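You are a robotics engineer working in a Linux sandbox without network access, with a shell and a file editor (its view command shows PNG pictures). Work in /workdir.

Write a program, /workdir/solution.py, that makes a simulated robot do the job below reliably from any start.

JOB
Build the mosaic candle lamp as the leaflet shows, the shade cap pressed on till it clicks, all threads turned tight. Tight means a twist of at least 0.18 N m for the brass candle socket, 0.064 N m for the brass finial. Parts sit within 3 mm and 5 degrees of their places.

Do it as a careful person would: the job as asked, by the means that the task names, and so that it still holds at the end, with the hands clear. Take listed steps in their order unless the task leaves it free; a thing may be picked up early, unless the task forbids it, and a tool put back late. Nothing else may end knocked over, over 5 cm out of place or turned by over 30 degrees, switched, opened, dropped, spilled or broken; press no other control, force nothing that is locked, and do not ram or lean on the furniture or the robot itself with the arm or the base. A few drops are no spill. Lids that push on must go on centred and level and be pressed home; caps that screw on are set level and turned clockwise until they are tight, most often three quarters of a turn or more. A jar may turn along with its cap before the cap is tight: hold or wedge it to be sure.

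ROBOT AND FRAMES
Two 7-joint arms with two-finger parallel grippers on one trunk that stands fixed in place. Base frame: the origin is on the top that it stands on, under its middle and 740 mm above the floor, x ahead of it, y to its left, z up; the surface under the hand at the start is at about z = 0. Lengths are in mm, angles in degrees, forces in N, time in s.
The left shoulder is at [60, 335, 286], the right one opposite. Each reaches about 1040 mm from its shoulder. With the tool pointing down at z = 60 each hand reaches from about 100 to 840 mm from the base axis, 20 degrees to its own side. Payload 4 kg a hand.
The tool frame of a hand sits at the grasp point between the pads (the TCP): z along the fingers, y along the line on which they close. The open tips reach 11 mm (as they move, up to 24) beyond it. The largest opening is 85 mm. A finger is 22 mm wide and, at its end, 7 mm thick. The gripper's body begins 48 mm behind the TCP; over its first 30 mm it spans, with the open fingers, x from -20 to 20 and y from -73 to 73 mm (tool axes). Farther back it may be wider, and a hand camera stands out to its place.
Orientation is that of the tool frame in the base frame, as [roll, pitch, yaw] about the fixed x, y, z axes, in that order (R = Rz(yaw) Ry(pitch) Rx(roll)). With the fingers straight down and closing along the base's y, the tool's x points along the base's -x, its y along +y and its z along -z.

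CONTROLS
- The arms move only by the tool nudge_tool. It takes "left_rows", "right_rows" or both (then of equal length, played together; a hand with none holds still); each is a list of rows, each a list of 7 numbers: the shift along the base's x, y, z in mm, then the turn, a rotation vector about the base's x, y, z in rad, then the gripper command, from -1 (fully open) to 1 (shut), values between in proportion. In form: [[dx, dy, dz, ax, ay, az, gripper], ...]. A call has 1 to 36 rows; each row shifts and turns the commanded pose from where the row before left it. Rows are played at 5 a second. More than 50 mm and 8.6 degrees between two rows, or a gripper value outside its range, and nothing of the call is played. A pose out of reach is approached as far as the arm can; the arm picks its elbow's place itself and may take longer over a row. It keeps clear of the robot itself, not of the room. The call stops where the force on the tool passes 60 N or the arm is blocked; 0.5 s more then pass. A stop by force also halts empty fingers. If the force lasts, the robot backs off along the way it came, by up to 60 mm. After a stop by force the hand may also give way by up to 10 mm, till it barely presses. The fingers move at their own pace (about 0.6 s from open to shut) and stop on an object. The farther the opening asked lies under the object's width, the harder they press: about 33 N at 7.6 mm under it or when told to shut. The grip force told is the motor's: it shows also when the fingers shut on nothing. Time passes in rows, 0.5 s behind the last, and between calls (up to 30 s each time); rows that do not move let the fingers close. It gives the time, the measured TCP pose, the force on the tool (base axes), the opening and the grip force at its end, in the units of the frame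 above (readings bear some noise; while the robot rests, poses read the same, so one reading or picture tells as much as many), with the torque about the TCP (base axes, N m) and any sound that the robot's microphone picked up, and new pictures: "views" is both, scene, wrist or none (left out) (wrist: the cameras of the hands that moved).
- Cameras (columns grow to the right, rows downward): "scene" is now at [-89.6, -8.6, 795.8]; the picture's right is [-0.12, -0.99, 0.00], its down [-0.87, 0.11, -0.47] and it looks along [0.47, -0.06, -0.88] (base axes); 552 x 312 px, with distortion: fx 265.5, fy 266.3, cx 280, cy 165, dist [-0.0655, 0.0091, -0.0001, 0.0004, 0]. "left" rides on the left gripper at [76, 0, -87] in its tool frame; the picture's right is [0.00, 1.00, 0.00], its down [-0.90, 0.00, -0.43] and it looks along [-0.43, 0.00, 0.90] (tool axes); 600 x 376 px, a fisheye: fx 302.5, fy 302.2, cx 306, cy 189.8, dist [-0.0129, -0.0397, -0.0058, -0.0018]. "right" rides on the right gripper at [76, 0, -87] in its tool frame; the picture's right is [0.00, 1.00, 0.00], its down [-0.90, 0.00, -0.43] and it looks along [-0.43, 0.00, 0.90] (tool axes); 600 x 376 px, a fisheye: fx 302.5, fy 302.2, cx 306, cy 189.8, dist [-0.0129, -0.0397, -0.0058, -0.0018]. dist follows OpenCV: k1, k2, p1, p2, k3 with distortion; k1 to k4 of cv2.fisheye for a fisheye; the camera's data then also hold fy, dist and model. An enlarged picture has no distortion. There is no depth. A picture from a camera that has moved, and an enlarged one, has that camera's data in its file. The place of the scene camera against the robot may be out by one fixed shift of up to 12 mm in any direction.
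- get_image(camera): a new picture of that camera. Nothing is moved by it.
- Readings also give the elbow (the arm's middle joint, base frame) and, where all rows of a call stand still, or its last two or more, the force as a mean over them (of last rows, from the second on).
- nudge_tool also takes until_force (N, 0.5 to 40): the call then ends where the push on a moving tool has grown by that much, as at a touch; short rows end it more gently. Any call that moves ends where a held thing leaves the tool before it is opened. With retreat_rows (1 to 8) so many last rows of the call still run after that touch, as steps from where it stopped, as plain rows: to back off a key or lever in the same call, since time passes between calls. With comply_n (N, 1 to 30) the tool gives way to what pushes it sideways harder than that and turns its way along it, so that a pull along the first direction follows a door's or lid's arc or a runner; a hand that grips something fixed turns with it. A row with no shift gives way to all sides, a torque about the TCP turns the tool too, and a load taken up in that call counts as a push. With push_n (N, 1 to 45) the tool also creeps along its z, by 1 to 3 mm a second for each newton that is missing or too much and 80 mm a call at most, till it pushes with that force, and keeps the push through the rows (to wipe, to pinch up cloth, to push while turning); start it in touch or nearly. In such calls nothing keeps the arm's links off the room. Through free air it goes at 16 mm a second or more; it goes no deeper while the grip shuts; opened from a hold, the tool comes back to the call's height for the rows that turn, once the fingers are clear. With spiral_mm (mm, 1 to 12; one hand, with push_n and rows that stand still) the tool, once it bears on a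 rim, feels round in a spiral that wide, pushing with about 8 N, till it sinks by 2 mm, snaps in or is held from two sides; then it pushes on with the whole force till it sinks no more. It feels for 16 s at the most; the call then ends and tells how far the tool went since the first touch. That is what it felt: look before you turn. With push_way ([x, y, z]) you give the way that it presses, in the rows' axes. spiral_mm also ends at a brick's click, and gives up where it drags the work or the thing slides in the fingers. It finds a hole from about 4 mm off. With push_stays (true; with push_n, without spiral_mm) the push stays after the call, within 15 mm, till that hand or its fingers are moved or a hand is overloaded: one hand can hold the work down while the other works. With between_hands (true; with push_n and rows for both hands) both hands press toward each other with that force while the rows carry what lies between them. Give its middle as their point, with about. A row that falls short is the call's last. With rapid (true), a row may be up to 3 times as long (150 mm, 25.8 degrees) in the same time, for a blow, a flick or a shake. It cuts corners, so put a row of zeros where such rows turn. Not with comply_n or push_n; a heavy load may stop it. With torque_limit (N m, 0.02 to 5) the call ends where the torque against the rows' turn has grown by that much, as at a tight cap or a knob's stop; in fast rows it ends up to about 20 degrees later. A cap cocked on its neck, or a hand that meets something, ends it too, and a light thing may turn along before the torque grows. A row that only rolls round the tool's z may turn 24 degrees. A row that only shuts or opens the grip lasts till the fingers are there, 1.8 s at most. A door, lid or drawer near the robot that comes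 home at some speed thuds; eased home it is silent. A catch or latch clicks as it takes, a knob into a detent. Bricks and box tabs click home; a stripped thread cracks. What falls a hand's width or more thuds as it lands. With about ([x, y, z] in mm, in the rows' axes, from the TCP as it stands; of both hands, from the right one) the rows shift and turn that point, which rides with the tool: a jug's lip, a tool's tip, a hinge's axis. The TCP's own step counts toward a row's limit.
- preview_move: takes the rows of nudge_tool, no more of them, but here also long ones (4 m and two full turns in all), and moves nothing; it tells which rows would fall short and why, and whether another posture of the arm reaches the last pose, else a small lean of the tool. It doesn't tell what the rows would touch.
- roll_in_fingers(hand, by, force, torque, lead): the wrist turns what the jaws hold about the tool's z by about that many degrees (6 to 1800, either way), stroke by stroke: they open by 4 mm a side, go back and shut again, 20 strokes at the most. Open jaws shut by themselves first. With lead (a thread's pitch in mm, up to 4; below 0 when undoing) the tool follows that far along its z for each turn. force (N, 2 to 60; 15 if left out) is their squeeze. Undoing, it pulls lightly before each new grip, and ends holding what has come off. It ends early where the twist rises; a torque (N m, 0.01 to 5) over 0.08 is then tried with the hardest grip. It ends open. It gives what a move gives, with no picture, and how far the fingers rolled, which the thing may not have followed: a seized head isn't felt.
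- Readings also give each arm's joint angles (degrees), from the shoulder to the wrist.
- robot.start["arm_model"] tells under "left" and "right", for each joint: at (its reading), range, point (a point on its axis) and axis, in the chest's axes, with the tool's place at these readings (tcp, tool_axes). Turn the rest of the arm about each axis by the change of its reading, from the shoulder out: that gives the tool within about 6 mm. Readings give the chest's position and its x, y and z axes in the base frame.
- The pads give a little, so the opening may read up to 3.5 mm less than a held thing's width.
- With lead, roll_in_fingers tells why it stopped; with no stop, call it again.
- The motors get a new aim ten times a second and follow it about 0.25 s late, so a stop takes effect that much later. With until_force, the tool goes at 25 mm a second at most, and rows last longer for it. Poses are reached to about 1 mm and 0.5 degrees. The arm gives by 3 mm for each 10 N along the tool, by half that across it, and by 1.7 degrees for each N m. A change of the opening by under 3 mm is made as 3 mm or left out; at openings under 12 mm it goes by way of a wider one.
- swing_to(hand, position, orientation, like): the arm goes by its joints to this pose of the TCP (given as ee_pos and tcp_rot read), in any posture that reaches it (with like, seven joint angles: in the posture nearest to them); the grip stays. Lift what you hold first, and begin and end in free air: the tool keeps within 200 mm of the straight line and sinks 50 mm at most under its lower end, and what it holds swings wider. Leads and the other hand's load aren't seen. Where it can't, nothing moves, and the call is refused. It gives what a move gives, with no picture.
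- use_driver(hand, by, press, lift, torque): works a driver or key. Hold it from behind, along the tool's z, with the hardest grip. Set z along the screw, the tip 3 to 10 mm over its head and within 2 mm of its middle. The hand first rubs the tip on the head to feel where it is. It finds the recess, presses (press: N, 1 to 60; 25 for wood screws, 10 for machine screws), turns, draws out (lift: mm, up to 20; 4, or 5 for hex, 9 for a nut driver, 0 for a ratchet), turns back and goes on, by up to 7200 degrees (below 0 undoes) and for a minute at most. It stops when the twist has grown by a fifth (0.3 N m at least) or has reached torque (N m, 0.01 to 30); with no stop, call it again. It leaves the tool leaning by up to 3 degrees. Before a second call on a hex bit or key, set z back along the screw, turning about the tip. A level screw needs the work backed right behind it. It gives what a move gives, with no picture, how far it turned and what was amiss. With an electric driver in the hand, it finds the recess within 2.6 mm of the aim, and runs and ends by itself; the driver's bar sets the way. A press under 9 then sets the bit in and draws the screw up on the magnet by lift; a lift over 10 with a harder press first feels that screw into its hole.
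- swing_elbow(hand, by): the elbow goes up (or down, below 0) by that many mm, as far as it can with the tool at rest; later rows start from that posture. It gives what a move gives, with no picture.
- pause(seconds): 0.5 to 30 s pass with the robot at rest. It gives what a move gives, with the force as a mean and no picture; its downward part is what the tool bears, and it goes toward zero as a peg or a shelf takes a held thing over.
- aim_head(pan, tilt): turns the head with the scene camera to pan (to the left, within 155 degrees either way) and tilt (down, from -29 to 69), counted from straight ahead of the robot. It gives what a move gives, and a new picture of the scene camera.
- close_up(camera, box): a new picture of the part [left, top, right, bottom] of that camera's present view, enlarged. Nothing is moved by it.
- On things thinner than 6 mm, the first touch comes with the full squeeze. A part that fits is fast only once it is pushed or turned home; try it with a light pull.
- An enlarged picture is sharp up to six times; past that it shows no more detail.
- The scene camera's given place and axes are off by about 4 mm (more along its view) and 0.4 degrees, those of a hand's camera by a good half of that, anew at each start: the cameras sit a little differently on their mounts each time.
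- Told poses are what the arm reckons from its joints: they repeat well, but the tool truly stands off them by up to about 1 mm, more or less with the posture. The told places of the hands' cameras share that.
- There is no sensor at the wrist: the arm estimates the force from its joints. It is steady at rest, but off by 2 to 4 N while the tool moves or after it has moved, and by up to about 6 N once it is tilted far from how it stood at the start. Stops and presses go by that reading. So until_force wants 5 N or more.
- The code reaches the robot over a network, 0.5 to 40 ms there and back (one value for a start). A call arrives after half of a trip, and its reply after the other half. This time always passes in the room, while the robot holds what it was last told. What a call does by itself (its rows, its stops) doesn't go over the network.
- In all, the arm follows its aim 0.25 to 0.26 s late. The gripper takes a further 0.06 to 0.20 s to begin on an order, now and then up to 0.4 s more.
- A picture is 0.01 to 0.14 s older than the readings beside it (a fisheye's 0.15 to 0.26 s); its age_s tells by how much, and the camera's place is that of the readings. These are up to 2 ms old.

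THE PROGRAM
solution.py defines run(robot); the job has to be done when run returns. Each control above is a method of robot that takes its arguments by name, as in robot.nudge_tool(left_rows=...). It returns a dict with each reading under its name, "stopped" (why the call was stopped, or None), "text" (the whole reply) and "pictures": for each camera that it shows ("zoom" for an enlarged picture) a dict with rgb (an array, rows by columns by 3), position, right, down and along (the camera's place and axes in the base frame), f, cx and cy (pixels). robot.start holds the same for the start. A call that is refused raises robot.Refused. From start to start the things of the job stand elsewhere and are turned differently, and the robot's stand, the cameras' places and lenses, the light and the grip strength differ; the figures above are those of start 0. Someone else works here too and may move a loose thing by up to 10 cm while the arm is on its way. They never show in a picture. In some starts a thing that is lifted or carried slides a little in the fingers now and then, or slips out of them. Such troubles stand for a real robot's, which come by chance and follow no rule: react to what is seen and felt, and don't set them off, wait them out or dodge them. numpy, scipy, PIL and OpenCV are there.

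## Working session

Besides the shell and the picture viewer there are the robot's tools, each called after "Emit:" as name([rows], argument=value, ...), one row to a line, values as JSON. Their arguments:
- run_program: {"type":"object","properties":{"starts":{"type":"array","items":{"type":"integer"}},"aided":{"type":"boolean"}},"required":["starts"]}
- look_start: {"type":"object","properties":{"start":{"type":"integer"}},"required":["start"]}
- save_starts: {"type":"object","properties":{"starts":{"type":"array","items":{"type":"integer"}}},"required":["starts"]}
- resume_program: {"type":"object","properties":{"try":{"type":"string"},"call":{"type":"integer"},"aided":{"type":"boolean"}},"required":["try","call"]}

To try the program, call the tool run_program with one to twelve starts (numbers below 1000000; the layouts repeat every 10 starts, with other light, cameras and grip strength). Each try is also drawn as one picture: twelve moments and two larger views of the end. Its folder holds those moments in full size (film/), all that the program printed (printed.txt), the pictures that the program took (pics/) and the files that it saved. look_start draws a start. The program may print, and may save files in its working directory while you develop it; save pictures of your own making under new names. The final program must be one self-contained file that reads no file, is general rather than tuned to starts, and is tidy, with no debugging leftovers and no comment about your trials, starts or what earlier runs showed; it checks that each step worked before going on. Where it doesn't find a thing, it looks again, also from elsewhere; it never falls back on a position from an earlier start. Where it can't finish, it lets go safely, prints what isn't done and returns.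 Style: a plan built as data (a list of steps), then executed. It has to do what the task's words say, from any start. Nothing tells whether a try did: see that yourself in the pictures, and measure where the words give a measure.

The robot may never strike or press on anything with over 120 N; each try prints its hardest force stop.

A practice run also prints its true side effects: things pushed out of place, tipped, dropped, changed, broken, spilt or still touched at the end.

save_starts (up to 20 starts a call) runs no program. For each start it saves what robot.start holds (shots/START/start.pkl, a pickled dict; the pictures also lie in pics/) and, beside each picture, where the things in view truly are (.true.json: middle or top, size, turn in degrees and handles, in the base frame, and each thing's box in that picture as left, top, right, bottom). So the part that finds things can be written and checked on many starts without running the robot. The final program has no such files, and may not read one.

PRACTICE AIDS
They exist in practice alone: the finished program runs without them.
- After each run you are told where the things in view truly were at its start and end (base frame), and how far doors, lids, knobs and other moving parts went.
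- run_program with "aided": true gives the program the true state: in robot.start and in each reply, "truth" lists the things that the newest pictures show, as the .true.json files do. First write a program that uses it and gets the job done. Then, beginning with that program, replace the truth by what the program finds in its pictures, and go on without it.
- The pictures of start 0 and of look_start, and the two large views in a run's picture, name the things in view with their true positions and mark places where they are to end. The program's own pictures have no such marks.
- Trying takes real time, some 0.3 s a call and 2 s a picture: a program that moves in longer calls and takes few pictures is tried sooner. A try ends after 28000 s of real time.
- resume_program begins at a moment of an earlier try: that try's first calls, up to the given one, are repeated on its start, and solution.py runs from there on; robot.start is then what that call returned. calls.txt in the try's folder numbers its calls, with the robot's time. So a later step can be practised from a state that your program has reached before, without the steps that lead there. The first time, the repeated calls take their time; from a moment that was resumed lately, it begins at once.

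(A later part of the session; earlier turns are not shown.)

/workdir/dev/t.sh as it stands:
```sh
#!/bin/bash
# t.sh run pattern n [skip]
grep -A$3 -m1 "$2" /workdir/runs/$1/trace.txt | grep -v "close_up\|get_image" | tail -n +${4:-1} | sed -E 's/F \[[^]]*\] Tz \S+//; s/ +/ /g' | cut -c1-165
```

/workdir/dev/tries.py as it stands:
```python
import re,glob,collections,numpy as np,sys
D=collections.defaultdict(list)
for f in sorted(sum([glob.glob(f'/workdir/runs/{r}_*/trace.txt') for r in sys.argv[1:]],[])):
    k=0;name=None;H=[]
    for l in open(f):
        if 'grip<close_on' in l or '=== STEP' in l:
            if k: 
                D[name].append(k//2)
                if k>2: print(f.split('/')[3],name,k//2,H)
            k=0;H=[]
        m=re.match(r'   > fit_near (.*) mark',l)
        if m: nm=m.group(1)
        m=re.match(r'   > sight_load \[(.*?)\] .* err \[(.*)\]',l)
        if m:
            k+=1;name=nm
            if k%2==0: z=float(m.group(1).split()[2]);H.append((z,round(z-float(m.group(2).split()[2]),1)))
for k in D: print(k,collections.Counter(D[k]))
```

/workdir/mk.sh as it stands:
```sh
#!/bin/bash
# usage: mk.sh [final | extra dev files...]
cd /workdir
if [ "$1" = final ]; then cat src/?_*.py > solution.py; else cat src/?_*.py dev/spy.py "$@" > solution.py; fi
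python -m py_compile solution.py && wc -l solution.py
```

Emit:
run_program(starts=[2000,2001,2002,2003,2004,2005,2006,2007,2008,2009])

```text
start 2000: the program ran to its end; ended at 857 s after 401 calls; force stops 0; side effects: none; picture: runs/035_start2000/film.png
truly, at the start (base frame, mm): brass lamp foot middle [443.0, -140.0, 68.0], turned 146.0 degrees; brass dome middle [670.0, -230.0, 12.0], turned 109.0 degrees; blue bead middle [315.0, 72.0, 9.0], turned 103.0 degrees; brass baluster middle [544.0, -317.0, 22.0], turned 120.0 degrees; red bead middle [591.0, -65.0, 9.0], turned 107.0 degrees; brass shade ring middle [252.0, -23.0, 8.0], turned 169.0 degrees; short lamp candle middle [480.0, -271.0, 19.0], turned 161.0 degrees; mosaic lamp shade middle [136.0, 51.0, 59.0], turned 145.0 degrees; brass candle socket middle [235.0, 103.0, 15.0], turned -77.0 degrees; brass shade cap middle [612.0, -389.0, 18.0], turned -74.0 degrees; brass finial middle [338.0, -93.0, 20.0], turned -16.0 degrees; leaflet middle [368.0, -370.0, 133.0], turned 132.0 degrees
truly, at the end (base frame, mm): brass lamp foot middle [477.0, -66.0, 68.0], turned 150.0 degrees; brass dome middle [477.0, -66.0, 30.0], turned 131.0 degrees; blue bead middle [476.0, -66.0, 51.0], turned 94.0 degrees; brass baluster middle [477.0, -65.0, 82.0], turned 153.0 degrees; red bead middle [477.0, -66.0, 113.0], turned 120.0 degrees; brass shade ring middle [477.0, -65.0, 129.0], turned 109.0 degrees; short lamp candle middle [477.0, -65.0, 160.0], turned -174.0 degrees; mosaic lamp shade middle [478.0, -65.0, 185.0], turned 83.0 degrees; brass candle socket middle [477.0, -66.0, 140.0], turned -97.0 degrees; brass shade cap middle [478.0, -65.0, 251.0], turned -50.0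 degrees; brass finial middle [478.0, -65.0, 280.0], turned -59.0 degrees; leaflet middle [368.0, -370.0, 133.0], turned 132.0 degrees
truly, parts that move: pide box lid flap turns from 90 (shut) to 0 (open) degrees: 0 at the start, 0 to 0 on the way, 0 at the end
While trying to measure the foot: the pictures of the foot do not agree.
The lamp is built.

start 2001: the program ran to its end; ended at 840 s after 388 calls; force stops 0; side effects: none; picture: runs/035_start2001/film.png
truly, at the start (base frame, mm): brass lamp foot middle [477.0, -158.0, 68.0], turned 119.0 degrees; brass dome middle [703.0, -190.0, 12.0], turned 125.0 degrees; blue bead middle [358.0, -13.0, 9.0], turned 99.0 degrees; brass baluster middle [689.0, -307.0, 22.0], turned 164.0 degrees; red bead middle [617.0, -142.0, 9.0], turned 116.0 degrees; brass shade ring middle [296.0, 48.0, 8.0], turned 128.0 degrees; short lamp candle middle [589.0, -222.0, 19.0], turned 121.0 degrees; mosaic lamp shade middle [145.0, -62.0, 59.0], turned 165.0 degrees; brass candle socket middle [343.0, 202.0, 15.0], turned -21.0 degrees; brass shade cap middle [647.0, -387.0, 18.0], turned -43.0 degrees; brass finial middle [336.0, -166.0, 20.0], turned -6.0 degrees; leaflet middle [421.0, -459.0, 133.0], turned 130.0 degrees
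truly, at the end (base frame, mm): brass lamp foot middle [477.0, -157.0, 68.0], turned 118.0 degrees; brass dome middle [477.0, -157.0, 30.0], turned 140.0 degrees; blue bead middle [477.0, -157.0, 51.0], turned 32.0 degrees; brass baluster middle [477.0, -157.0, 82.0], turned -178.0 degrees; red bead middle [477.0, -157.0, 113.0], turned 117.0 degrees; brass shade ring middle [477.0, -156.0, 129.0], turned 91.0 degrees; short lamp candle middle [477.0, -157.0, 160.0], turned 132.0 degrees; mosaic lamp shade middle [477.0, -157.0, 185.0], turned 112.0 degrees; brass candle socket middle [477.0, -157.0, 140.0], turned -81.0 degrees; brass shade cap middle [477.0, -157.0, 251.0], turned -17.0 degrees; brass finial middle [477.0, -157.0, 280.0], turned -36.0 degrees; leaflet middle [421.0, -459.0, 133.0], turned 130.0 degrees
The lamp is built.

start 2002: the program ran to its end; ended at 826 s after 383 calls; force stops 0; side effects: none; picture: runs/035_start2002/film.png
truly, at the start (base frame, mm): brass lamp foot middle [338.0, -60.0, 68.0], turned 137.0 degrees; brass dome middle [480.0, -75.0, 12.0], turned 127.0 degrees; blue bead middle [223.0, 105.0, 9.0], turned 112.0 degrees; brass baluster middle [626.0, -266.0, 22.0], turned 137.0 degrees; red bead middle [561.0, -1.0, 9.0], turned 113.0 degrees; brass shade ring middle [404.0, 54.0, 8.0], turned 123.0 degrees; short lamp candle middle [393.0, -153.0, 19.0], turned 169.0 degrees; mosaic lamp shade middle [116.0, 151.0, 59.0], turned 166.0 degrees; brass candle socket middle [326.0, 237.0, 15.0], turned -76.0 degrees; brass shade cap middle [532.0, -280.0, 18.0], turned -6.0 degrees; brass finial middle [281.0, 52.0, 20.0], turned -44.0 degrees; leaflet middle [244.0, -235.0, 133.0], turned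 130.0 degrees
truly, at the end (base frame, mm): brass lamp foot middle [338.0, -59.0, 68.0], turned 137.0 degrees; brass dome middle [339.0, -59.0, 30.0], turned 127.0 degrees; blue bead middle [339.0, -59.0, 51.0], turned 163.0 degrees; brass baluster middle [339.0, -59.0, 82.0], turned 174.0 degrees; red bead middle [339.0, -59.0, 113.0], turned 124.0 degrees; brass shade ring middle [339.0, -59.0, 129.0], turned 118.0 degrees; short lamp candle middle [339.0, -59.0, 160.0], turned 157.0 degrees; mosaic lamp shade middle [340.0, -59.0, 185.0], turned 125.0 degrees; brass candle socket middle [338.0, -59.0, 140.0], turned -120.0 degrees; brass shade cap middle [340.0, -59.0, 251.0], turned 28.0 degrees; brass finial middle [340.0, -59.0, 280.0], turned -62.0 degrees
truly, parts that move: pide box lid flap turns from 90 (shut) to 0 (open) degrees: 0 at the start, 0 to 0 on the way, 0 at the end
The lamp is built.

start 2003: the program ran to its end; ended at 909 s after 458 calls; force stops 0; side effects: none; picture: runs/035_start2003/film.png
truly, at the start (base frame, mm): brass lamp foot middle [443.0, -73.0, 68.0], turned 159.0 degrees; brass dome middle [675.0, -255.0, 12.0], turned 110.0 degrees; blue bead middle [424.0, 134.0, 9.0], turned 138.0 degrees; brass baluster middle [752.0, -234.0, 22.0], turned 119.0 degrees; red bead middle [606.0, -171.0, 9.0], turned 124.0 degrees; brass shade ring middle [311.0, 5.0, 8.0], turned 111.0 degrees; short lamp candle middle [443.0, -273.0, 19.0], turned 112.0 degrees; mosaic lamp shade middle [165.0, -98.0, 59.0], turned 112.0 degrees; brass candle socket middle [270.0, 102.0, 15.0], turned -51.0 degrees; brass shade cap middle [639.0, -329.0, 18.0], turned -51.0 degrees; brass finial middle [352.0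, -176.0, 20.0], turned -26.0 degrees; leaflet middle [395.0, -476.0, 133.0], turned 145.0 degrees
truly, at the end (base frame, mm): brass lamp foot middle [443.0, -73.0, 68.0], turned 158.0 degrees; brass dome middle [442.0, -72.0, 30.0], turned 135.0 degrees; blue bead middle [443.0, -73.0, 51.0], turned 118.0 degrees; brass baluster middle [443.0, -73.0, 82.0], turned 155.0 degrees; red bead middle [443.0, -72.0, 113.0], turned 141.0 degrees; brass shade ring middle [443.0, -72.0, 129.0], turned 91.0 degrees; short lamp candle middle [443.0, -72.0, 160.0], turned 129.0 degrees; mosaic lamp shade middle [444.0, -72.0, 185.0], turned 67.0 degrees; brass candle socket middle [443.0, -73.0, 140.0], turned -99.0 degrees; brass shade cap middle [444.0, -72.0, 251.0], turned -30.0 degrees; brass finial middle [444.0, -72.0, 280.0], turned -178.0 degrees
While trying to start the finial on the cap: the finial would not go on.
The lamp is built.

start 2004: the program ran to its end; ended at 852 s after 397 calls; force stops 0; side effects: none; picture: runs/035_start2004/film.png
truly, at the start (base frame, mm): brass lamp foot middle [478.0, -119.0, 68.0], turned 144.0 degrees; brass dome middle [606.0, -202.0, 12.0], turned 133.0 degrees; blue bead middle [433.0, 8.0, 9.0], turned 99.0 degrees; brass baluster middle [707.0, -281.0, 22.0], turned 128.0 degrees; red bead middle [668.0, -143.0, 9.0], turned 166.0 degrees; brass shade ring middle [364.0, -34.0, 8.0], turned 161.0 degrees; short lamp candle middle [542.0, -330.0, 19.0], turned 145.0 degrees; mosaic lamp shade middle [203.0, 109.0, 59.0], turned 128.0 degrees; brass candle socket middle [367.0, 168.0, 15.0], turned -63.0 degrees; brass shade cap middle [660.0, -323.0, 18.0], turned -41.0 degrees; brass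 finial middle [327.0, -137.0, 20.0], turned -48.0 degrees; leaflet middle [409.0, -423.0, 133.0], turned 132.0 degrees
truly, at the end (base frame, mm): brass lamp foot middle [478.0, -119.0, 68.0], turned 143.0 degrees; brass dome middle [478.0, -119.0, 30.0], turned 155.0 degrees; blue bead middle [478.0, -119.0, 51.0], turned 75.0 degrees; brass baluster middle [478.0, -119.0, 82.0], turned 141.0 degrees; red bead middle [477.0, -119.0, 113.0], turned 176.0 degrees; brass shade ring middle [478.0, -119.0, 129.0], turned 142.0 degrees; short lamp candle middle [478.0, -119.0, 160.0], turned 172.0 degrees; mosaic lamp shade middle [478.0, -120.0, 185.0], turned 80.0 degrees; brass candle socket middle [478.0, -119.0, 140.0], turned -110.0 degrees; brass shade cap middle [478.0, -120.0, 251.0], turned -18.0 degrees; brass finial middle [478.0, -120.0, 280.0], turned -70.0 degrees; leaflet middle [409.0, -423.0, 133.0], turned 132.0 degrees
truly, parts that move: pide box lid flap turns from 90 (shut) to 0 (open) degrees: 0 at the start, 0 to 0 on the way, 0 at the end
The lamp is built.

start 2005: the program ran to its end; ended at 855 s after 390 calls; force stops 0; side effects: none; picture: runs/035_start2005/film.png
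truly, at the start (base frame, mm): brass lamp foot middle [389.0, -84.0, 68.0], turned 165.0 degrees; brass dome middle [579.0, -160.0, 12.0], turned 161.0 degrees; blue bead middle [272.0, 152.0, 9.0], turned 115.0 degrees; brass baluster middle [599.0, -237.0, 22.0], turned 128.0 degrees; red bead middle [566.0, -52.0, 9.0], turned 132.0 degrees; brass shade ring middle [305.0, 28.0, 8.0], turned 157.0 degrees; short lamp candle middle [456.0, -175.0, 19.0], turned 140.0 degrees; mosaic lamp shade middle [104.0, 178.0, 59.0], turned 107.0 degrees; brass candle socket middle [360.0, 216.0, 15.0], turned -32.0 degrees; brass shade cap middle [545.0, -285.0, 18.0], turned -67.0 degrees; brass finial middle [196.0, -45.0, 20.0], turned -75.0 degrees; leaflet middle [381.0, -406.0, 133.0], turned 123.0 degrees
truly, at the end (base frame, mm): brass lamp foot middle [389.0, -84.0, 68.0], turned 165.0 degrees; brass dome middle [389.0, -83.0, 30.0], turned 157.0 degrees; blue bead middle [389.0, -83.0, 51.0], turned 91.0 degrees; brass baluster middle [389.0, -83.0, 82.0], turned 162.0 degrees; red bead middle [389.0, -83.0, 113.0], turned 140.0 degrees; brass shade ring middle [390.0, -83.0, 129.0], turned 138.0 degrees; short lamp candle middle [389.0, -84.0, 160.0], turned 126.0 degrees; mosaic lamp shade middle [390.0, -83.0, 185.0], turned 54.0 degrees; brass candle socket middle [389.0, -84.0, 140.0], turned -71.0 degrees; brass shade cap middle [390.0, -83.0, 251.0], turned -74.0 degrees; brass finial middle [390.0, -83.0, 280.0], turned -147.0 degrees; leaflet middle [381.0, -406.0, 133.0], turned 123.0 degrees
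truly, parts that move: pide box lid flap turns from 90 (shut) to 0 (open) degrees: 0 at the start, 0 to 0 on the way, 0 at the end
The lamp is built.

start 2006: the program ran to its end; ended at 883 s after 418 calls; force stops 0; side effects: none; picture: runs/035_start2006/film.png
truly, at the start (base frame, mm): brass lamp foot middle [435.0, -113.0, 68.0], turned 122.0 degrees; brass dome middle [577.0, -165.0, 12.0], turned 131.0 degrees; blue bead middle [485.0, 11.0, 9.0], turned 157.0 degrees; brass baluster middle [710.0, -290.0, 22.0], turned 109.0 degrees; red bead middle [638.0, -238.0, 9.0], turned 158.0 degrees; brass shade ring middle [366.0, 39.0, 8.0], turned 131.0 degrees; short lamp candle middle [495.0, -213.0, 19.0], turned 162.0 degrees; mosaic lamp shade middle [197.0, 91.0, 59.0], turned 127.0 degrees; brass candle socket middle [298.0, 142.0, 15.0], turned -57.0 degrees; brass shade cap middle [514.0, -313.0, 18.0], turned -64.0 degrees; brass finial middle [289.0, -75.0, 20.0], turned -57.0 degrees; leaflet middle [374.0, -425.0, 133.0], turned 127.0 degrees
truly, at the end (base frame, mm): brass lamp foot middle [435.0, -113.0, 68.0], turned 122.0 degrees; brass dome middle [436.0, -113.0, 30.0], turned 148.0 degrees; blue bead middle [436.0, -113.0, 51.0], turned 154.0 degrees; brass baluster middle [436.0, -113.0, 82.0], turned 134.0 degrees; red bead middle [435.0, -113.0, 113.0], turned -180.0 degrees; brass shade ring middle [436.0, -113.0, 129.0], turned 111.0 degrees; short lamp candle middle [435.0, -112.0, 160.0], turned -153.0 degrees; mosaic lamp shade middle [436.0, -113.0, 185.0], turned 81.0 degrees; brass candle socket middle [435.0, -113.0, 140.0], turned -78.0 degrees; brass shade cap middle [436.0, -113.0,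 251.0], turned -41.0 degrees; brass finial middle [436.0, -113.0, 280.0], turned -80.0 degrees; leaflet middle [374.0, -425.0, 133.0], turned 127.0 degrees
truly, parts that move: pide box lid flap turns from 90 (shut) to 0 (open) degrees: 0 at the start, 0 to 0 on the way, 0 at the end
The lamp is built.

start 2007: the program ran to its end; ended at 818 s after 384 calls; force stops 0; side effects: none; picture: runs/035_start2007/film.png
truly, at the start (base frame, mm): brass lamp foot middle [433.0, -154.0, 68.0], turned 163.0 degrees; brass dome middle [684.0, -155.0, 12.0], turned 159.0 degrees; blue bead middle [355.0, -26.0, 9.0], turned 123.0 degrees; brass baluster middle [686.0, -263.0, 22.0], turned 162.0 degrees; red bead middle [584.0, -90.0, 9.0], turned 111.0 degrees; brass shade ring middle [311.0, 22.0, 8.0], turned 137.0 degrees; short lamp candle middle [572.0, -265.0, 19.0], turned 124.0 degrees; mosaic lamp shade middle [196.0, -50.0, 59.0], turned 104.0 degrees; brass candle socket middle [385.0, 193.0, 15.0], turned -42.0 degrees; brass shade cap middle [726.0, -330.0, 18.0], turned -79.0 degrees; brass finial middle [301.0, -246.0, 20.0], turned -57.0 degrees; leaflet middle [422.0, -479.0, 133.0], turned 130.0 degrees
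truly, at the end (base frame, mm): brass lamp foot middle [433.0, -155.0, 68.0], turned 161.0 degrees; brass dome middle [433.0, -155.0, 30.0], turned 168.0 degrees; blue bead middle [433.0, -155.0, 51.0], turned 19.0 degrees; brass baluster middle [433.0, -155.0, 82.0], turned -141.0 degrees; red bead middle [433.0, -155.0, 113.0], turned 110.0 degrees; brass shade ring middle [433.0, -156.0, 129.0], turned 105.0 degrees; short lamp candle middle [433.0, -155.0, 160.0], turned 142.0 degrees; mosaic lamp shade middle [433.0, -156.0, 185.0], turned 46.0 degrees; brass candle socket middle [433.0, -155.0, 140.0], turned -89.0 degrees; brass shade cap middle [433.0, -156.0, 251.0], turned -74.0 degrees; brass finial middle [433.0, -156.0, 280.0], turned 0.0 degrees
The lamp is built.

start 2008: the program ran to its end; ended at 831 s after 385 calls; force stops 0; side effects: none; picture: runs/035_start2008/film.png
truly, at the start (base frame, mm): brass lamp foot middle [464.0, -200.0, 68.0], turned 133.0 degrees; brass dome middle [661.0, -353.0, 12.0], turned 134.0 degrees; blue bead middle [486.0, -29.0, 9.0], turned 102.0 degrees; brass baluster middle [496.0, -361.0, 22.0], turned 124.0 degrees; red bead middle [652.0, -247.0, 9.0], turned 135.0 degrees; brass shade ring middle [377.0, -60.0, 8.0], turned 162.0 degrees; short lamp candle middle [580.0, -383.0, 19.0], turned 103.0 degrees; mosaic lamp shade middle [151.0, -74.0, 59.0], turned 138.0 degrees; brass candle socket middle [249.0, 16.0, 15.0], turned -9.0 degrees; brass shade cap middle [705.0, -433.0, 18.0], turned -24.0 degrees; brass finial middle [314.0, -160.0, 20.0], turned -9.0 degrees; leaflet middle [359.0, -492.0, 133.0], turned 140.0 degrees
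truly, at the end (base frame, mm): brass lamp foot middle [464.0, -200.0, 68.0], turned 132.0 degrees; brass dome middle [464.0, -200.0, 30.0], turned 166.0 degrees; blue bead middle [464.0, -200.0, 51.0], turned 83.0 degrees; brass baluster middle [465.0, -200.0, 82.0], turned 142.0 degrees; red bead middle [464.0, -200.0, 113.0], turned 143.0 degrees; brass shade ring middle [465.0, -200.0, 129.0], turned 138.0 degrees; short lamp candle middle [464.0, -200.0, 160.0], turned 128.0 degrees; mosaic lamp shade middle [465.0, -199.0, 185.0], turned 73.0 degrees; brass candle socket middle [464.0, -200.0, 140.0], turned -74.0 degrees; brass shade cap middle [465.0, -199.0, 251.0], turned -10.0 degrees; brass finial middle [465.0, -199.0, 280.0], turned -36.0 degrees
The lamp is built.

start 2009: the program ran to its end; ended at 811 s after 377 calls; force stops 0; side effects: none; picture: runs/035_start2009/film.png
truly, at the start (base frame, mm): brass lamp foot middle [415.0, -147.0, 68.0], turned 175.0 degrees; brass dome middle [661.0, -209.0, 12.0], turned 151.0 degrees; blue bead middle [497.0, 55.0, 9.0], turned 102.0 degrees; brass baluster middle [710.0, -287.0, 22.0], turned 153.0 degrees; red bead middle [612.0, -130.0, 9.0], turned 142.0 degrees; brass shade ring middle [304.0, 36.0, 8.0], turned 129.0 degrees; short lamp candle middle [530.0, -231.0, 19.0], turned 119.0 degrees; mosaic lamp shade middle [189.0, 74.0, 59.0], turned 128.0 degrees; brass candle socket middle [272.0, 166.0, 15.0], turned -13.0 degrees; brass shade cap middle [619.0, -316.0, 18.0], turned -53.0 degrees; brass finial middle [314.0, -227.0, 20.0], turned -66.0 degrees; leaflet middle [419.0, -483.0, 133.0], turned 126.0 degrees
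truly, at the end (base frame, mm): brass lamp foot middle [415.0, -148.0, 68.0], turned 173.0 degrees; brass dome middle [415.0, -148.0, 30.0], turned -174.0 degrees; blue bead middle [416.0, -148.0, 51.0], turned 77.0 degrees; brass baluster middle [415.0, -147.0, 82.0], turned 176.0 degrees; red bead middle [416.0, -147.0, 113.0], turned 148.0 degrees; brass shade ring middle [416.0, -147.0, 129.0], turned 158.0 degrees; short lamp candle middle [415.0, -147.0, 160.0], turned 134.0 degrees; mosaic lamp shade middle [416.0, -147.0, 185.0], turned 80.0 degrees; brass candle socket middle [415.0, -148.0, 140.0], turned -71.0 degrees; brass shade cap middle [416.0, -147.0, 251.0], turned -31.0 degrees; brass finial middle [416.0, -147.0, 280.0], turned 7.0 degrees
truly, parts that move: pide box lid flap turns from 90 (shut) to 0 (open) degrees: 0 at the start, 0 to 0 on the way, 0 at the end
The lamp is built.
```

```bash
cd /workdir && cp solution.py final_035.py && cp -r src src_035 && ./mk.sh && ls runs/035_start2003/pics | wc -l; ls runs/035_start2003/pics | tail -100 | head -30 | tr '\n' ' '
```

```text
1723 solution.py
300
329_zoom.json 329_zoom.png 333_zoom.json 333_zoom.png 334_zoom.json 334_zoom.png 338_zoom.json 338_zoom.png 345_zoom.json 345_zoom.png 346_zoom.json 346_zoom.png 353_zoom.json 353_zoom.png 354_zoom.json 354_zoom.png 357_right.json 357_right.png 358_zoom.json 358_zoom.png 362_zoom.json 362_zoom.png 366_zoom.json 366_zoom.png 370_zoom.json 370_zoom.png 371_zoom.json 371_zoom.png 378_zoom.json 378_zoom.png 
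```

Emit:
run_program(starts=[2003], aided=true)

```text
start 2003: the program ran to its end; ended at 909 s after 451 calls; force stops 0; side effects: none; picture: runs/036_start2003/film.png
truly, at the start (base frame, mm): brass lamp foot middle [443.0, -73.0, 68.0], turned 159.0 degrees; brass dome middle [675.0, -255.0, 12.0], turned 110.0 degrees; blue bead middle [424.0, 134.0, 9.0], turned 138.0 degrees; brass baluster middle [752.0, -234.0, 22.0], turned 119.0 degrees; red bead middle [606.0, -171.0, 9.0], turned 124.0 degrees; brass shade ring middle [311.0, 5.0, 8.0], turned 111.0 degrees; short lamp candle middle [443.0, -273.0, 19.0], turned 112.0 degrees; mosaic lamp shade middle [165.0, -98.0, 59.0], turned 112.0 degrees; brass candle socket middle [270.0, 102.0, 15.0], turned -51.0 degrees; brass shade cap middle [639.0, -329.0, 18.0], turned -51.0 degrees; brass finial middle [352.0, -176.0, 20.0], turned -26.0 degrees; leaflet middle [395.0, -476.0, 133.0], turned 145.0 degrees
truly, at the end (base frame, mm): brass lamp foot middle [442.0, -73.0, 68.0], turned 159.0 degrees; brass dome middle [443.0, -73.0, 30.0], turned 138.0 degrees; blue bead middle [442.0, -72.0, 51.0], turned 122.0 degrees; brass baluster middle [442.0, -72.0, 82.0], turned 146.0 degrees; red bead middle [442.0, -72.0, 113.0], turned 147.0 degrees; brass shade ring middle [442.0, -72.0, 129.0], turned 88.0 degrees; short lamp candle middle [443.0, -73.0, 160.0], turned 130.0 degrees; mosaic lamp shade middle [443.0, -72.0, 185.0], turned 48.0 degrees; brass candle socket middle [442.0, -73.0, 140.0], turned -101.0 degrees; brass shade cap middle [443.0, -72.0, 251.0], turned -51.0 degrees; brass finial middle [443.0, -72.0, 280.0], turned 160.0 degrees
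While trying to start the finial on the cap: the finial would not go on.
The lamp is built.
```

```bash
cd /workdir && ls && diff <(cat final_035.py) solution.py | head -20; python dev/tries.py 036 2>&1 | tail -30
```

```text
__pycache__
dev
final_035.py
mk.sh
pics
runs
shots
solution.py
src
src_025
src_029
src_035
start0
1636a1637,1723
> 
> 
> # ================= dev wrapper
> import pickle,time,builtins,sys,traceback,os
> LOGF=open('trace.txt','w')
> def tr(*a): builtins.print(*a,file=LOGF,flush=True)
> def print(*a):
>     builtins.print(*a);tr('##',*a)
>     if sys.exc_info()[0] not in(None,Trouble): tr('## BUG',traceback.format_exc())
> np.set_printoptions(suppress=True,precision=1,linewidth=200)
> NAMES={'brass lamp foot':FOOT,'brass dome':DOME,'blue bead':BLUE,'brass baluster':BALUSTER,'red bead':RED,'brass shade ring':RING,'brass candle socket':SOCKET,'short lamp candle':CANDLE,'mosaic lamp shade':SHADE,'brass shade cap':CAP,'brass finial':FINIAL}
> BYN={p.name:p for p in PARTS}
> TM={};T={};LOG=[];G={'n':0}
> class Spy:
>     def __init__(s,robot):
>         s.robot=robot;s.start=dict(robot.start);s.Refused=robot.Refused;s.take(s.start)
>     def take(s,r):
>         for t in r.get('truth') or []:
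>             if 'tilt' not in t: continue
036_start2003 finial 6 [(268.1, 265.8), (268.7, 265.8), (268.5, 265.8), (268.7, 265.9), (268.4, 265.8), (268.6, 265.8)]
dome Counter({1: 1})
blue bead Counter({1: 1})
baluster Counter({1: 1})
red bead Counter({1: 1})
shade ring Counter({1: 1})
candle socket Counter({1: 1})
candle Counter({1: 1})
shade Counter({1: 1})
shade cap Counter({1: 1})
finial Counter({6: 1, 1: 1})
```

```bash
cd /workdir && dev/t.sh 036_start2003 "STEP start the finial" 90
```

```text
=== STEP start the finial on the cap after call 311
 #312 557.6 r 10 [349.5, -178.9, 135.6] [-180, 0, 13] w 84.8 0 q [29, 17, 2, 123, -1, 40, -13] el 687 travel<look_at<locate<fetch 
 > recognise upright of 1 at [ 350.6 -178.5]: finial 0.79 [ 351.1 -177.5 0. ] err [-0.9 -1.5 0.2] tilt 0.0/0
 > recognise fallen of 1 at [ 350.6 -178.5]: finial 0.79 [ 351.1 -177.5 0. ] err [-0.9 -1.5 0.2] tilt 0.0/0
 #316 560.9 r 2 [350.3, -178.4, 174.1] [-180, 0, 13] w 84.8 0 q [29, 13, 2, 119, -1, 48, -13] el 696 travel<take<fetch<put_on 
 #317 565.3 r 17 [349.7, -178.0, 74.4] [180, 0, -76] w 44.8 0 q [39, 26, 15, 127, -14, 28, -88] el 662 travel<take<fetch<put_on 
 > fit_near finial mark 0.43 [ 351.2 -177.6 0. ] err [-0.8 -1.6 0.2] tilt 0.0/0
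 > still_there True
 #320 569.3 r 10 [352.6, -177.3, 33.3] [180, 0, -77] w 44.8 0 q [36, 33, 12, 128, -18, 20, -86] el 639 approach<take<fetch<put_on 
 #321 570.4 r 1 [352.7, -177.2, 33.3] [180, 0, -77] w 24.8 30 q [36, 33, 12, 128, -18, 20, -86] el 638 grip<close_on<take<fetch<put_on 
 > fit_near finial mark 0.60 [ 352. -177.5 0. ] err [-1. -1.5 0.2] tilt 0.0/0
 #324 579.1 r 34 [442.2, -72.9, 312.6] [-180, 0, 49] w 24.8 29 q [37, 21, 5, 79, -2, 80, 17] el 678 travel<carry_to_lamp<lower_onto_lamp<put 
CHANGE brass finial [353.0, -176.0, 20.0] -> [442.0, -73.0, 299.0] tilt 0
 > fit_near shade cap mark 0.67 [442. -73.3 233. ] err [-1. -1.3 0.3] tilt 0.0/0
 > fit_near finial mark 0.60 [442. -73.3 281.9] err [ 0.1 -0.2 3. ] tilt 0.5/0
 > sight_load [442. -73.3 281.9] hold [-0.4 0.1 30.8] err [ 0.1 -0.2 3. ] tilt 0.5/0
 #328 581.7 r 2 [442.1, -72.8, 304.4] [-180, 0, 49] w 24.8 29 q [37, 21, 5, 81, -2, 78, 17] el 677 line_up<lower_onto_lamp<put_on<carry 
 #329 583.6 r 7 [443.0, -72.2, 298.9] [-180, 0, 49] w 24.8 29 q [37, 22, 5, 81, -2, 77, 17] el 676 approach<sink<lower_onto_lamp<put_on row 7 : the force on the tool
 #330 585.5 r 6 [443.0, -72.2, 298.9] [-180, 0, 49] w 24.8 29 q [37, 22, 5, 81, -2, 78, 17] el 676 approach<sink<lower_onto_lamp<put_on row 6 : the force on the tool
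CHANGE brass finial [442.0, -73.0, 299.0] -> [443.0, -72.0, 286.0] tilt 0
 > fit_near finial mark 0.65 [442.9 -72.5 268.1] err [ 0.1 -0.5 2.3] tilt 0.6/0
 > sight_load [442.9 -72.5 268.1] hold [-0.4 0.3 30.8] err [ 0.1 -0.5 2.3] tilt 0.6/0
 #333 588.2 r 5 [440.9, -73.4, 309.5] [-180, 0, 49] w 24.8 30 q [37, 21, 4, 80, -2, 79, 17] el 678 travel<carry_to_lamp<lower_onto_lamp<put 
CHANGE brass finial [443.0, -72.0, 286.0] -> [441.0, -74.0, 296.0] tilt 0
 > fit_near shade cap mark 0.68 [441.3 -73.8 233. ] err [-0.7 -1.8 0.3] tilt 0.0/0
 > fit_near finial mark 0.61 [440.9 -74. 279.2] err [0.1 0.2 2.3] tilt 0.7/0
 > sight_load [440.9 -74. 279.2] hold [-0.4 0.4 30.5] err [0.1 0.2 2.3] tilt 0.7/0
 #337 590.9 r 2 [441.1, -73.5, 304.3] [-180, 0, 49] w 24.8 29 q [37, 21, 4, 81, -2, 78, 17] el 678 line_up<lower_onto_lamp<put_on<carry 
 #338 592.9 r 7 [442.1, -72.3, 299.2] [-180, 0, 49] w 24.8 29 q [37, 21, 4, 81, -2, 77, 17] el 677 approach<sink<lower_onto_lamp<put_on row 7 : the force on the tool
 #339 594.6 r 6 [441.8, -72.6, 299.3] [-180, 0, 49] w 24.8 29 q [37, 21, 4, 82, -2, 77, 17] el 678 approach<sink<lower_onto_lamp<put_on row 6 : the force on the tool
CHANGE brass finial [441.0, -74.0, 296.0] -> [441.0, -73.0, 286.0] tilt 0
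 > fit_near finial mark 0.65 [442. -73.1 268.7] err [ 1.1 -0.1 2.9] tilt 0.5/0
 > sight_load [442. -73.1 268.7] hold [-0.4 0.6 30.6] err [ 1.1 -0.1 2.9] tilt 0.5/0
 #342 597.4 r 5 [441.0, -74.3, 309.0] [-180, 0, 49] w 24.8 29 q [36, 21, 4, 80, -2, 79, 17] el 678 travel<carry_to_lamp<lower_onto_lamp<put 
CHANGE brass finial [441.0, -73.0, 286.0] -> [441.0, -74.0, 296.0] tilt 0
 > fit_near shade cap mark 0.66 [441.6 -73.5 233. ] err [-0.4 -1.5 0.3] tilt 0.0/0
 > fit_near finial mark 0.62 [441. -74.5 278.5] err [ 0.1 -0.5 2.6] tilt 0.4/0
 > sight_load [441. -74.5 278.5] hold [-0.4 0.1 30.6] err [ 0.1 -0.5 2.6] tilt 0.4/0
 #346 600.1 r 2 [442.6, -73.3, 304.6] [-180, 0, 49] w 24.8 29 q [36, 21, 4, 81, -2, 78, 17] el 677 line_up<lower_onto_lamp<put_on<carry 
 #347 602.1 r 7 [443.3, -72.6, 299.3] [-180, 0, 49] w 24.8 29 q [36, 21, 4, 81, -2, 77, 17] el 677 approach<sink<lower_onto_lamp<put_on row 7 : the force on the tool
 #348 603.8 r 6 [443.2, -72.7, 299.3] [-180, 0, 49] w 24.8 29 q [36, 21, 4, 81, -2, 77, 17] el 678 approach<sink<lower_onto_lamp<put_on row 6 : the force on the tool
CHANGE brass finial [441.0, -74.0, 296.0] -> [443.0, -73.0, 286.0] tilt 0
 > fit_near finial mark 0.66 [443.2 -73.1 268.5] err [0.4 0. 2.7] tilt 0.6/0
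 > sight_load [443.2 -73.1 268.5] hold [-0.4 0.4 30.8] err [0.4 0. 2.7] tilt 0.6/0
 #351 606.6 r 5 [441.4, -74.2, 310.0] [-180, 0, 49] w 24.8 30 q [36, 21, 4, 80, -2, 79, 17] el 678 travel<carry_to_lamp<lower_onto_lamp<put 
CHANGE brass finial [443.0, -73.0, 286.0] -> [441.0, -74.0, 296.0] tilt 0
 > fit_near shade cap mark 0.65 [441.1 -73.2 233. ] err [-0.9 -1.2 0.3] tilt 0.0/0
 > fit_near finial mark 0.60 [441.1 -74.4 279.4] err [ 0.3 -0.3 2.5] tilt 0.5/0
 > sight_load [441.1 -74.4 279.4] hold [-0.5 -0.1 30.7] err [ 0.3 -0.3 2.5] tilt 0.5/0
 #355 609.2 r 2 [439.8, -73.1, 304.4] [-180, 0, 49] w 24.8 29 q [36, 21, 4, 81, -1, 78, 17] el 678 line_up<lower_onto_lamp<put_on<carry 
 #356 610.1 r 2 [439.9, -73.1, 304.6] [-180, 0, 49] w 24.8 29 q [36, 21, 4, 81, -1, 78, 17] el 678 line_up<lower_onto_lamp<put_on<carry 
 #357 611.1 r 2 [441.2, -72.3, 304.4] [-180, 0, 49] w 24.8 30 q [36, 21, 4, 81, -2, 78, 17] el 678 line_up<lower_onto_lamp<put_on<carry 
 #358 613.1 r 7 [442.0, -71.9, 299.3] [180, 0, 49] w 24.5 29 q [36, 21, 4, 82, -1, 77, 17] el 678 approach<sink<lower_onto_lamp<put_on row 7 : the force on the tool 
 #359 614.8 r 6 [441.8, -72.1, 299.3] [180, 0, 49] w 24.5 29 q [36, 21, 4, 82, -1, 77, 17] el 678 approach<sink<lower_onto_lamp<put_on row 6 : the force on the tool 
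CHANGE brass finial [441.0, -74.0, 296.0] -> [442.0, -72.0, 286.0] tilt 0
 > fit_near finial mark 0.63 [441.7 -72.5 268.7] err [-0.2 -0.5 2.8] tilt 0.4/0
 > sight_load [441.7 -72.5 268.7] hold [-0.5 0.1 30.6] err [-0.2 -0.5 2.8] tilt 0.4/0
 #362 617.6 r 5 [441.2, -74.1, 309.3] [-180, 0, 49] w 24.5 29 q [36, 21, 3, 80, -1, 79, 17] el 679 travel<carry_to_lamp<lower_onto_lamp<put 
CHANGE brass finial [442.0, -72.0, 286.0] -> [441.0, -74.0, 296.0] tilt 0
 > fit_near shade cap mark 0.66 [442.2 -73.7 233. ] err [-0.8 -1.7 0.3] tilt 0.0/0
 > fit_near finial mark 0.61 [441.1 -74.4 278.7] err [ 0.3 -0.3 2.9] tilt 0.5/0
 > sight_load [441.1 -74.4 278.7] hold [-0.4 0.2 30.8] err [ 0.3 -0.3 2.9] tilt 0.5/0
 #366 620.2 r 2 [442.1, -72.7, 304.4] [-180, 0, 49] w 24.5 29 q [36, 21, 3, 81, -1, 78, 17] el 678 line_up<lower_onto_lamp<put_on<carry 
 #367 621.1 r 2 [442.3, -71.4, 305.4] [-180, 0, 49] w 24.5 29 q [36, 21, 3, 80, -1, 78, 16] el 678 line_up<lower_onto_lamp<put_on<carry 
 #368 622.0 r 2 [442.2, -72.7, 303.9] [-180, 0, 49] w 24.5 29 q [36, 21, 3, 81, -1, 78, 17] el 678 line_up<lower_onto_lamp<put_on<carry 
 #369 623.8 r 6 [442.6, -72.1, 299.2] [-180, 0, 49] w 24.5 29 q [36, 21, 3, 81, -1, 77, 17] el 677 approach<sink<lower_onto_lamp<put_on row 6 : the force on the tool
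 #370 625.6 r 6 [442.6, -72.1, 299.2] [-180, 0, 49] w 24.5 30 q [36, 21, 3, 81, -1, 77, 16] el 677 approach<sink<lower_onto_lamp<put_on row 6 : the force on the tool
CHANGE brass finial [441.0, -74.0, 296.0] -> [442.0, -72.0, 286.0] tilt 0
 > fit_near finial mark 0.66 [442.4 -72.5 268.4] err [ 0.6 -0.4 2.6] tilt 0.5/0
 > sight_load [442.4 -72.5 268.4] hold [-0.5 0.2 30.8] err [ 0.6 -0.4 2.6] tilt 0.5/0
 #373 628.3 r 5 [441.0, -74.0, 310.1] [-180, 0, 49] w 24.5 29 q [36, 21, 3, 80, -1, 79, 16] el 679 travel<carry_to_lamp<lower_onto_lamp<put 
CHANGE brass finial [442.0, -72.0, 286.0] -> [441.0, -74.0, 296.0] tilt 0
```

```bash
cd /workdir && wc -l src/*.py && cat src/a_parts.py
```

```text
  209 src/a_parts.py
  384 src/b_vision.py
  450 src/c_arm.py
  593 src/d_job.py
 1636 total
"""Builds the mosaic candle lamp with the right arm; the left one steadies the cap for the finial.

Lengths are in mm, angles in degrees, forces in N. Poses are 4 x 4 frames in the base frame.
"""
from dataclasses import dataclass
from functools import cached_property
from itertools import islice, product
from typing import Callable

import cv2
import numpy as np
from scipy import ndimage
from scipy.spatial import ConvexHull
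from scipy.spatial.transform import Rotation


# ------------------------------------------------------------------ geometry

UP = np.array([0.0, 0.0, 1.0])


def unit(v):
    return v / (np.linalg.norm(v, axis=-1, keepdims=True) + 1e-12)


def spin(axis, degrees):
    return cv2.Rodrigues(np.radians(degrees) * np.asarray(axis, float))[0]


def rotvec(rotation):
    return Rotation.from_matrix(rotation).as_rotvec()


def frame(position=(0, 0, 0), rotation=np.eye(3)):
    pose = np.eye(4)
    pose[:3, :3], pose[:3, 3] = rotation, position
    return pose


def place(pose, points):
    return points @ pose[:3, :3].T + pose[:3, 3]


def local(pose, points):
    return (points - pose[:3, 3]) @ pose[:3, :3]


def shifted(pose, shift):
    return frame(pose[:3, 3] + shift, pose[:3, :3])


def at_height(pose, z):
    return shifted(pose, UP * (z - pose[2, 3]))


def turned(pose, rotation, pivot):
    return frame(pivot + rotation @ (pose[:3, 3] - pivot), rotation @ pose[:3, :3])


def moved_spheres(pose, spheres):
    return np.column_stack([place(pose, spheres[:, :3]), spheres[:, 3]])


def headroom(spheres):
    """How far spheres (x, y, z, radius) stay above the table."""
    return (spheres[:, 2] - spheres[:, 3]).min()


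def tilt_of(pose):
    return np.degrees(np.arccos(np.clip(pose[2, 2], -1, 1)))


def apart(a, b):
    """Level distance between two poses."""
    return np.linalg.norm(a[:2, 3] - b[:2, 3])


def tool_pose(position, heading, lean=0.0):
    """The tool with its camera facing `heading`, and its fingers raised that way by `lean`."""
    return frame(position, spin(UP, heading) @ spin([0, 1, 0], 180 - lean))


# ------------------------------------------------------------------ the parts

@dataclass(eq=False)
class Part:
    """A turned part. Its frame sits in the middle of its base, with z along its axis."""
    name: str
    colour: str
    section: list        # corners (radius, height) of its half section, anticlockwise
    rests: tuple = ()    # the tilts at which it can lie when it has fallen
    width: float = 0     # the opening at which the fingers hold it
    waist: float = 0     # height at which the fingers meet it
    collars: tuple = ()  # other places (height, width) at which they can hold it
    grasp: float = 0     # height of the TCP when it is picked up
    entry: float = 0     # height of its base when it first meets the lamp
    seat: float = 0      # height of its base in the finished lamp
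    proud: float = 0     # how far above its seat it stays until it is pressed or screwed home
    pitch: float = 0     # of its thread
    play: float = 0.15   # how far it is likely to sit off the axis
    onto: "Part" = None  # the part whose axis it shares

    CELL, MARGIN = 0.25, 50

    @cached_property
    def corners(self):
        return np.array(self.section, float)

    @property
    def radius(self):
        return self.corners[:, 0].max()

    @property
    def height(self):
        return self.corners[:, 1].max()

    @cached_property
    def field(self):
        """Signed distance from the half section, by height and radius."""
        size = (np.array([self.height + 2 * self.MARGIN, self.radius + self.MARGIN]) / self.CELL).astype(int)
        solid = np.zeros(size, np.uint8)
        cv2.fillPoly(solid, [np.int32((self.corners + [0, self.MARGIN]) / self.CELL * 16)], 1, shift=4)
        outside, inside = (cv2.distanceTransform(mask, cv2.DIST_L2, 0) for mask in (1 - solid, solid))
        return (outside - inside) * self.CELL

    def distance(self, points):
        """Signed distance of points given in the part's frame."""
        cell = np.stack([points[..., 2] + self.MARGIN, np.hypot(points[..., 0], points[..., 1])], -1) / self.CELL
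        near = np.clip(cell, 0, np.array(self.field.shape) - 1)
        index = np.rint(near).astype(int)
        return self.field[index[..., 0], index[..., 1]] + np.linalg.norm(cell - near, axis=-1) * self.CELL

    @cached_property
    def middle(self):
        """Its centre of mass."""
        rows, columns = np.nonzero(self.field < 0)
        return UP * (np.average(rows, weights=columns) * self.CELL - self.MARGIN)

    @cached_property
    def footing(self):
        """The tilt from which it still falls back on its base."""
        return np.degrees(np.arctan2(self.corners[self.corners[:, 1] == 0, 0].max(), self.middle[2]))

    @cached_property
    def spheres(self):
        """Points (x, y, z, radius 0) all over its convex hull, for checking clearances."""
        both = np.vstack([self.corners, self.corners * [-1, 1]])
        angles = np.radians(np.arange(0, 360, 30))
        return np.array([(r * np.cos(a), r * np.sin(a), z, 0)
                         for r, z in both[ConvexHull(both).vertices] if r > 0 for a in angles])

    def on_table(self, rotation, point):
        """Its pose when it touches the table, so turned, with its middle over that point."""
        r, z = self.corners.T
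        lowest = (z * rotation[2, 2] - r * np.hypot(*rotation[:2, 2])).min()
        return frame(np.r_[(point - rotation @ self.middle)[:2], -lowest], rotation)

    def attitudes(self):
        """Every way in which it can lie on the table, upright first."""
        return [spin(UP, way) @ spin([0, 1, 0], tilt)
                for tilt in (0, *self.rests) for way in (range(0, 360, 15) if tilt % 180 else [0])]


BEAD = [(4.5, 1.3), (5.7, 0), (7, 0), (10.9, 1.7), (12.7, 5), (13.5, 9), (12.7, 13), (10.9, 16.3), (7, 18), (4.5, 18)]
GLOBE = [(30.5, 18.1), (36.4, 22.3), (41.6, 27.3), (46, 32.9), (49.7, 38.9), (52.4, 45.4), (53.8, 52.5), (54, 58.8),
         (53.3, 65.5), (51.3, 72.7), (48.3, 78.5), (45.2, 84.9), (41.2, 90.7), (35.6, 95.3), (29.6, 99.5)]

FOOT = Part("foot", "brass",
            [(0, 0), (57, 0), (58, 6), (51.2, 10.5), (40, 15), (26, 18), (4, 18), (4, 134.3), (3.4, 136), (0, 136)])
DOME = Part("dome", "brass",
            [(4.5, 1.3), (5.7, 0), (26, 0), (26, 8.7), (20, 17.1), (8.2, 24), (4.5, 24)],
            rests=(90, 150, 180), width=51, waist=4, grasp=24, entry=136, seat=18, onto=FOOT)
BLUE = Part("blue bead", "blue", BEAD,
            rests=(70, 90, 110, 180), width=26, waist=9, grasp=26, entry=136, seat=42, onto=FOOT)
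BALUSTER = Part("baluster", "brass",
                [(4.5, 1.3), (5.7, 0), (10, 0), (16, 10.3), (16.6, 16.6), (8, 31.2), (7.7, 37), (11.6, 41),
                 (12.1, 44.3), (4.5, 44.3)],
                rests=(60, 99, 180), width=32, waist=14, grasp=33, entry=136, seat=60, onto=FOOT)
RED = Part("red bead", "red", BEAD,
           rests=(70, 90, 110, 180), width=26, waist=9, grasp=26, entry=136, seat=104, onto=FOOT)
RING = Part("shade ring", "brass",
            [(4.5, 1.3), (5.7, 0), (27.7, 0), (29.1, 1.4), (29.2, 15), (27.2, 15), (26, 3.9), (4.5, 3.9)],
            rests=(90, 180), width=57.3, waist=8, grasp=22, entry=136, seat=122, onto=FOOT)
SOCKET = Part("candle socket", "brass",
              [(0, 12), (4, 12), (4, 1.3), (5.3, 0), (15.6, 0), (16.5, 29), (13.5, 29), (12.4, 15), (0, 15)],
              rests=(88, 180), width=32, waist=19, grasp=38, entry=136, seat=126, proud=7.5, pitch=1.25, onto=FOOT)
CANDLE = Part("candle", "cream",
              [(0, 0), (10.7, 0), (12, 1.3), (12, 32), (11.3, 38.3), (0.6, 38.3), (0.6, 43), (0, 43)],
              rests=(90, 180), width=23.6, waist=22, grasp=46, entry=155, seat=141, play=0.3, onto=FOOT)
SHADE = Part("shade", "mosaic",
             [(21.6, 0), (24, 0), (24, 14), *GLOBE, (21.9, 104), (21.9, 116.6), (19, 118), (18, 118), (18, 102.5),
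              (21.6, 99.5)],
             rests=(56, 73, 90, 107, 124, 180), width=43.6, waist=112, collars=((7, 47.5),), grasp=125, entry=184,
             seat=126, play=2, onto=FOOT)
CAP = Part("shade cap", "brass",
           [(0, 13), (22.3, 12), (22.3, 1.5), (23.8, 0), (26, 0), (26, 13.2), (25.3, 15), (20.8, 22.3), (8.5, 27.3),
            (2.4, 27.3), (2.2, 36.6), (0, 36.6)],
           rests=(90, 141), width=52, waist=8, grasp=25, entry=244, seat=233, proud=1.3, play=0.5, onto=SHADE)
FINIAL = Part("finial", "brass",
              [(0, 10), (2.6, 10), (2.6, 1.3), (3.8, 0), (8.8, 0), (10, 1.2), (10, 12), (11.7, 16), (12.3, 20.5),
               (9.8, 26.3), (1, 39.3), (0, 39.3)],
              rests=(83, 118), width=24.4, waist=20, grasp=34, entry=269, seat=260, proud=6.5, pitch=1, onto=CAP)
PARTS = [FOOT, DOME, BLUE, BALUSTER, RED, RING, SOCKET, CANDLE, SHADE, CAP, FINIAL]

TINTS = {"brass": (0.14, -0.16), "red": (0.37, 0.03), "blue": (-0.01, 0.25), "cream": (0.06, -0.02),
         "mosaic": (-0.01, 0.03)}      # red and blue against green, counted from the table's tint

# The leaflet is an easel. Its frame sits in the middle of its lower front edge, with x out of the front.
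LEAFLET_WIDTH, LEAFLET_HEIGHT, LEAFLET_DEPTH, LEAFLET_RAKE = 420, 265, 193, 134
```

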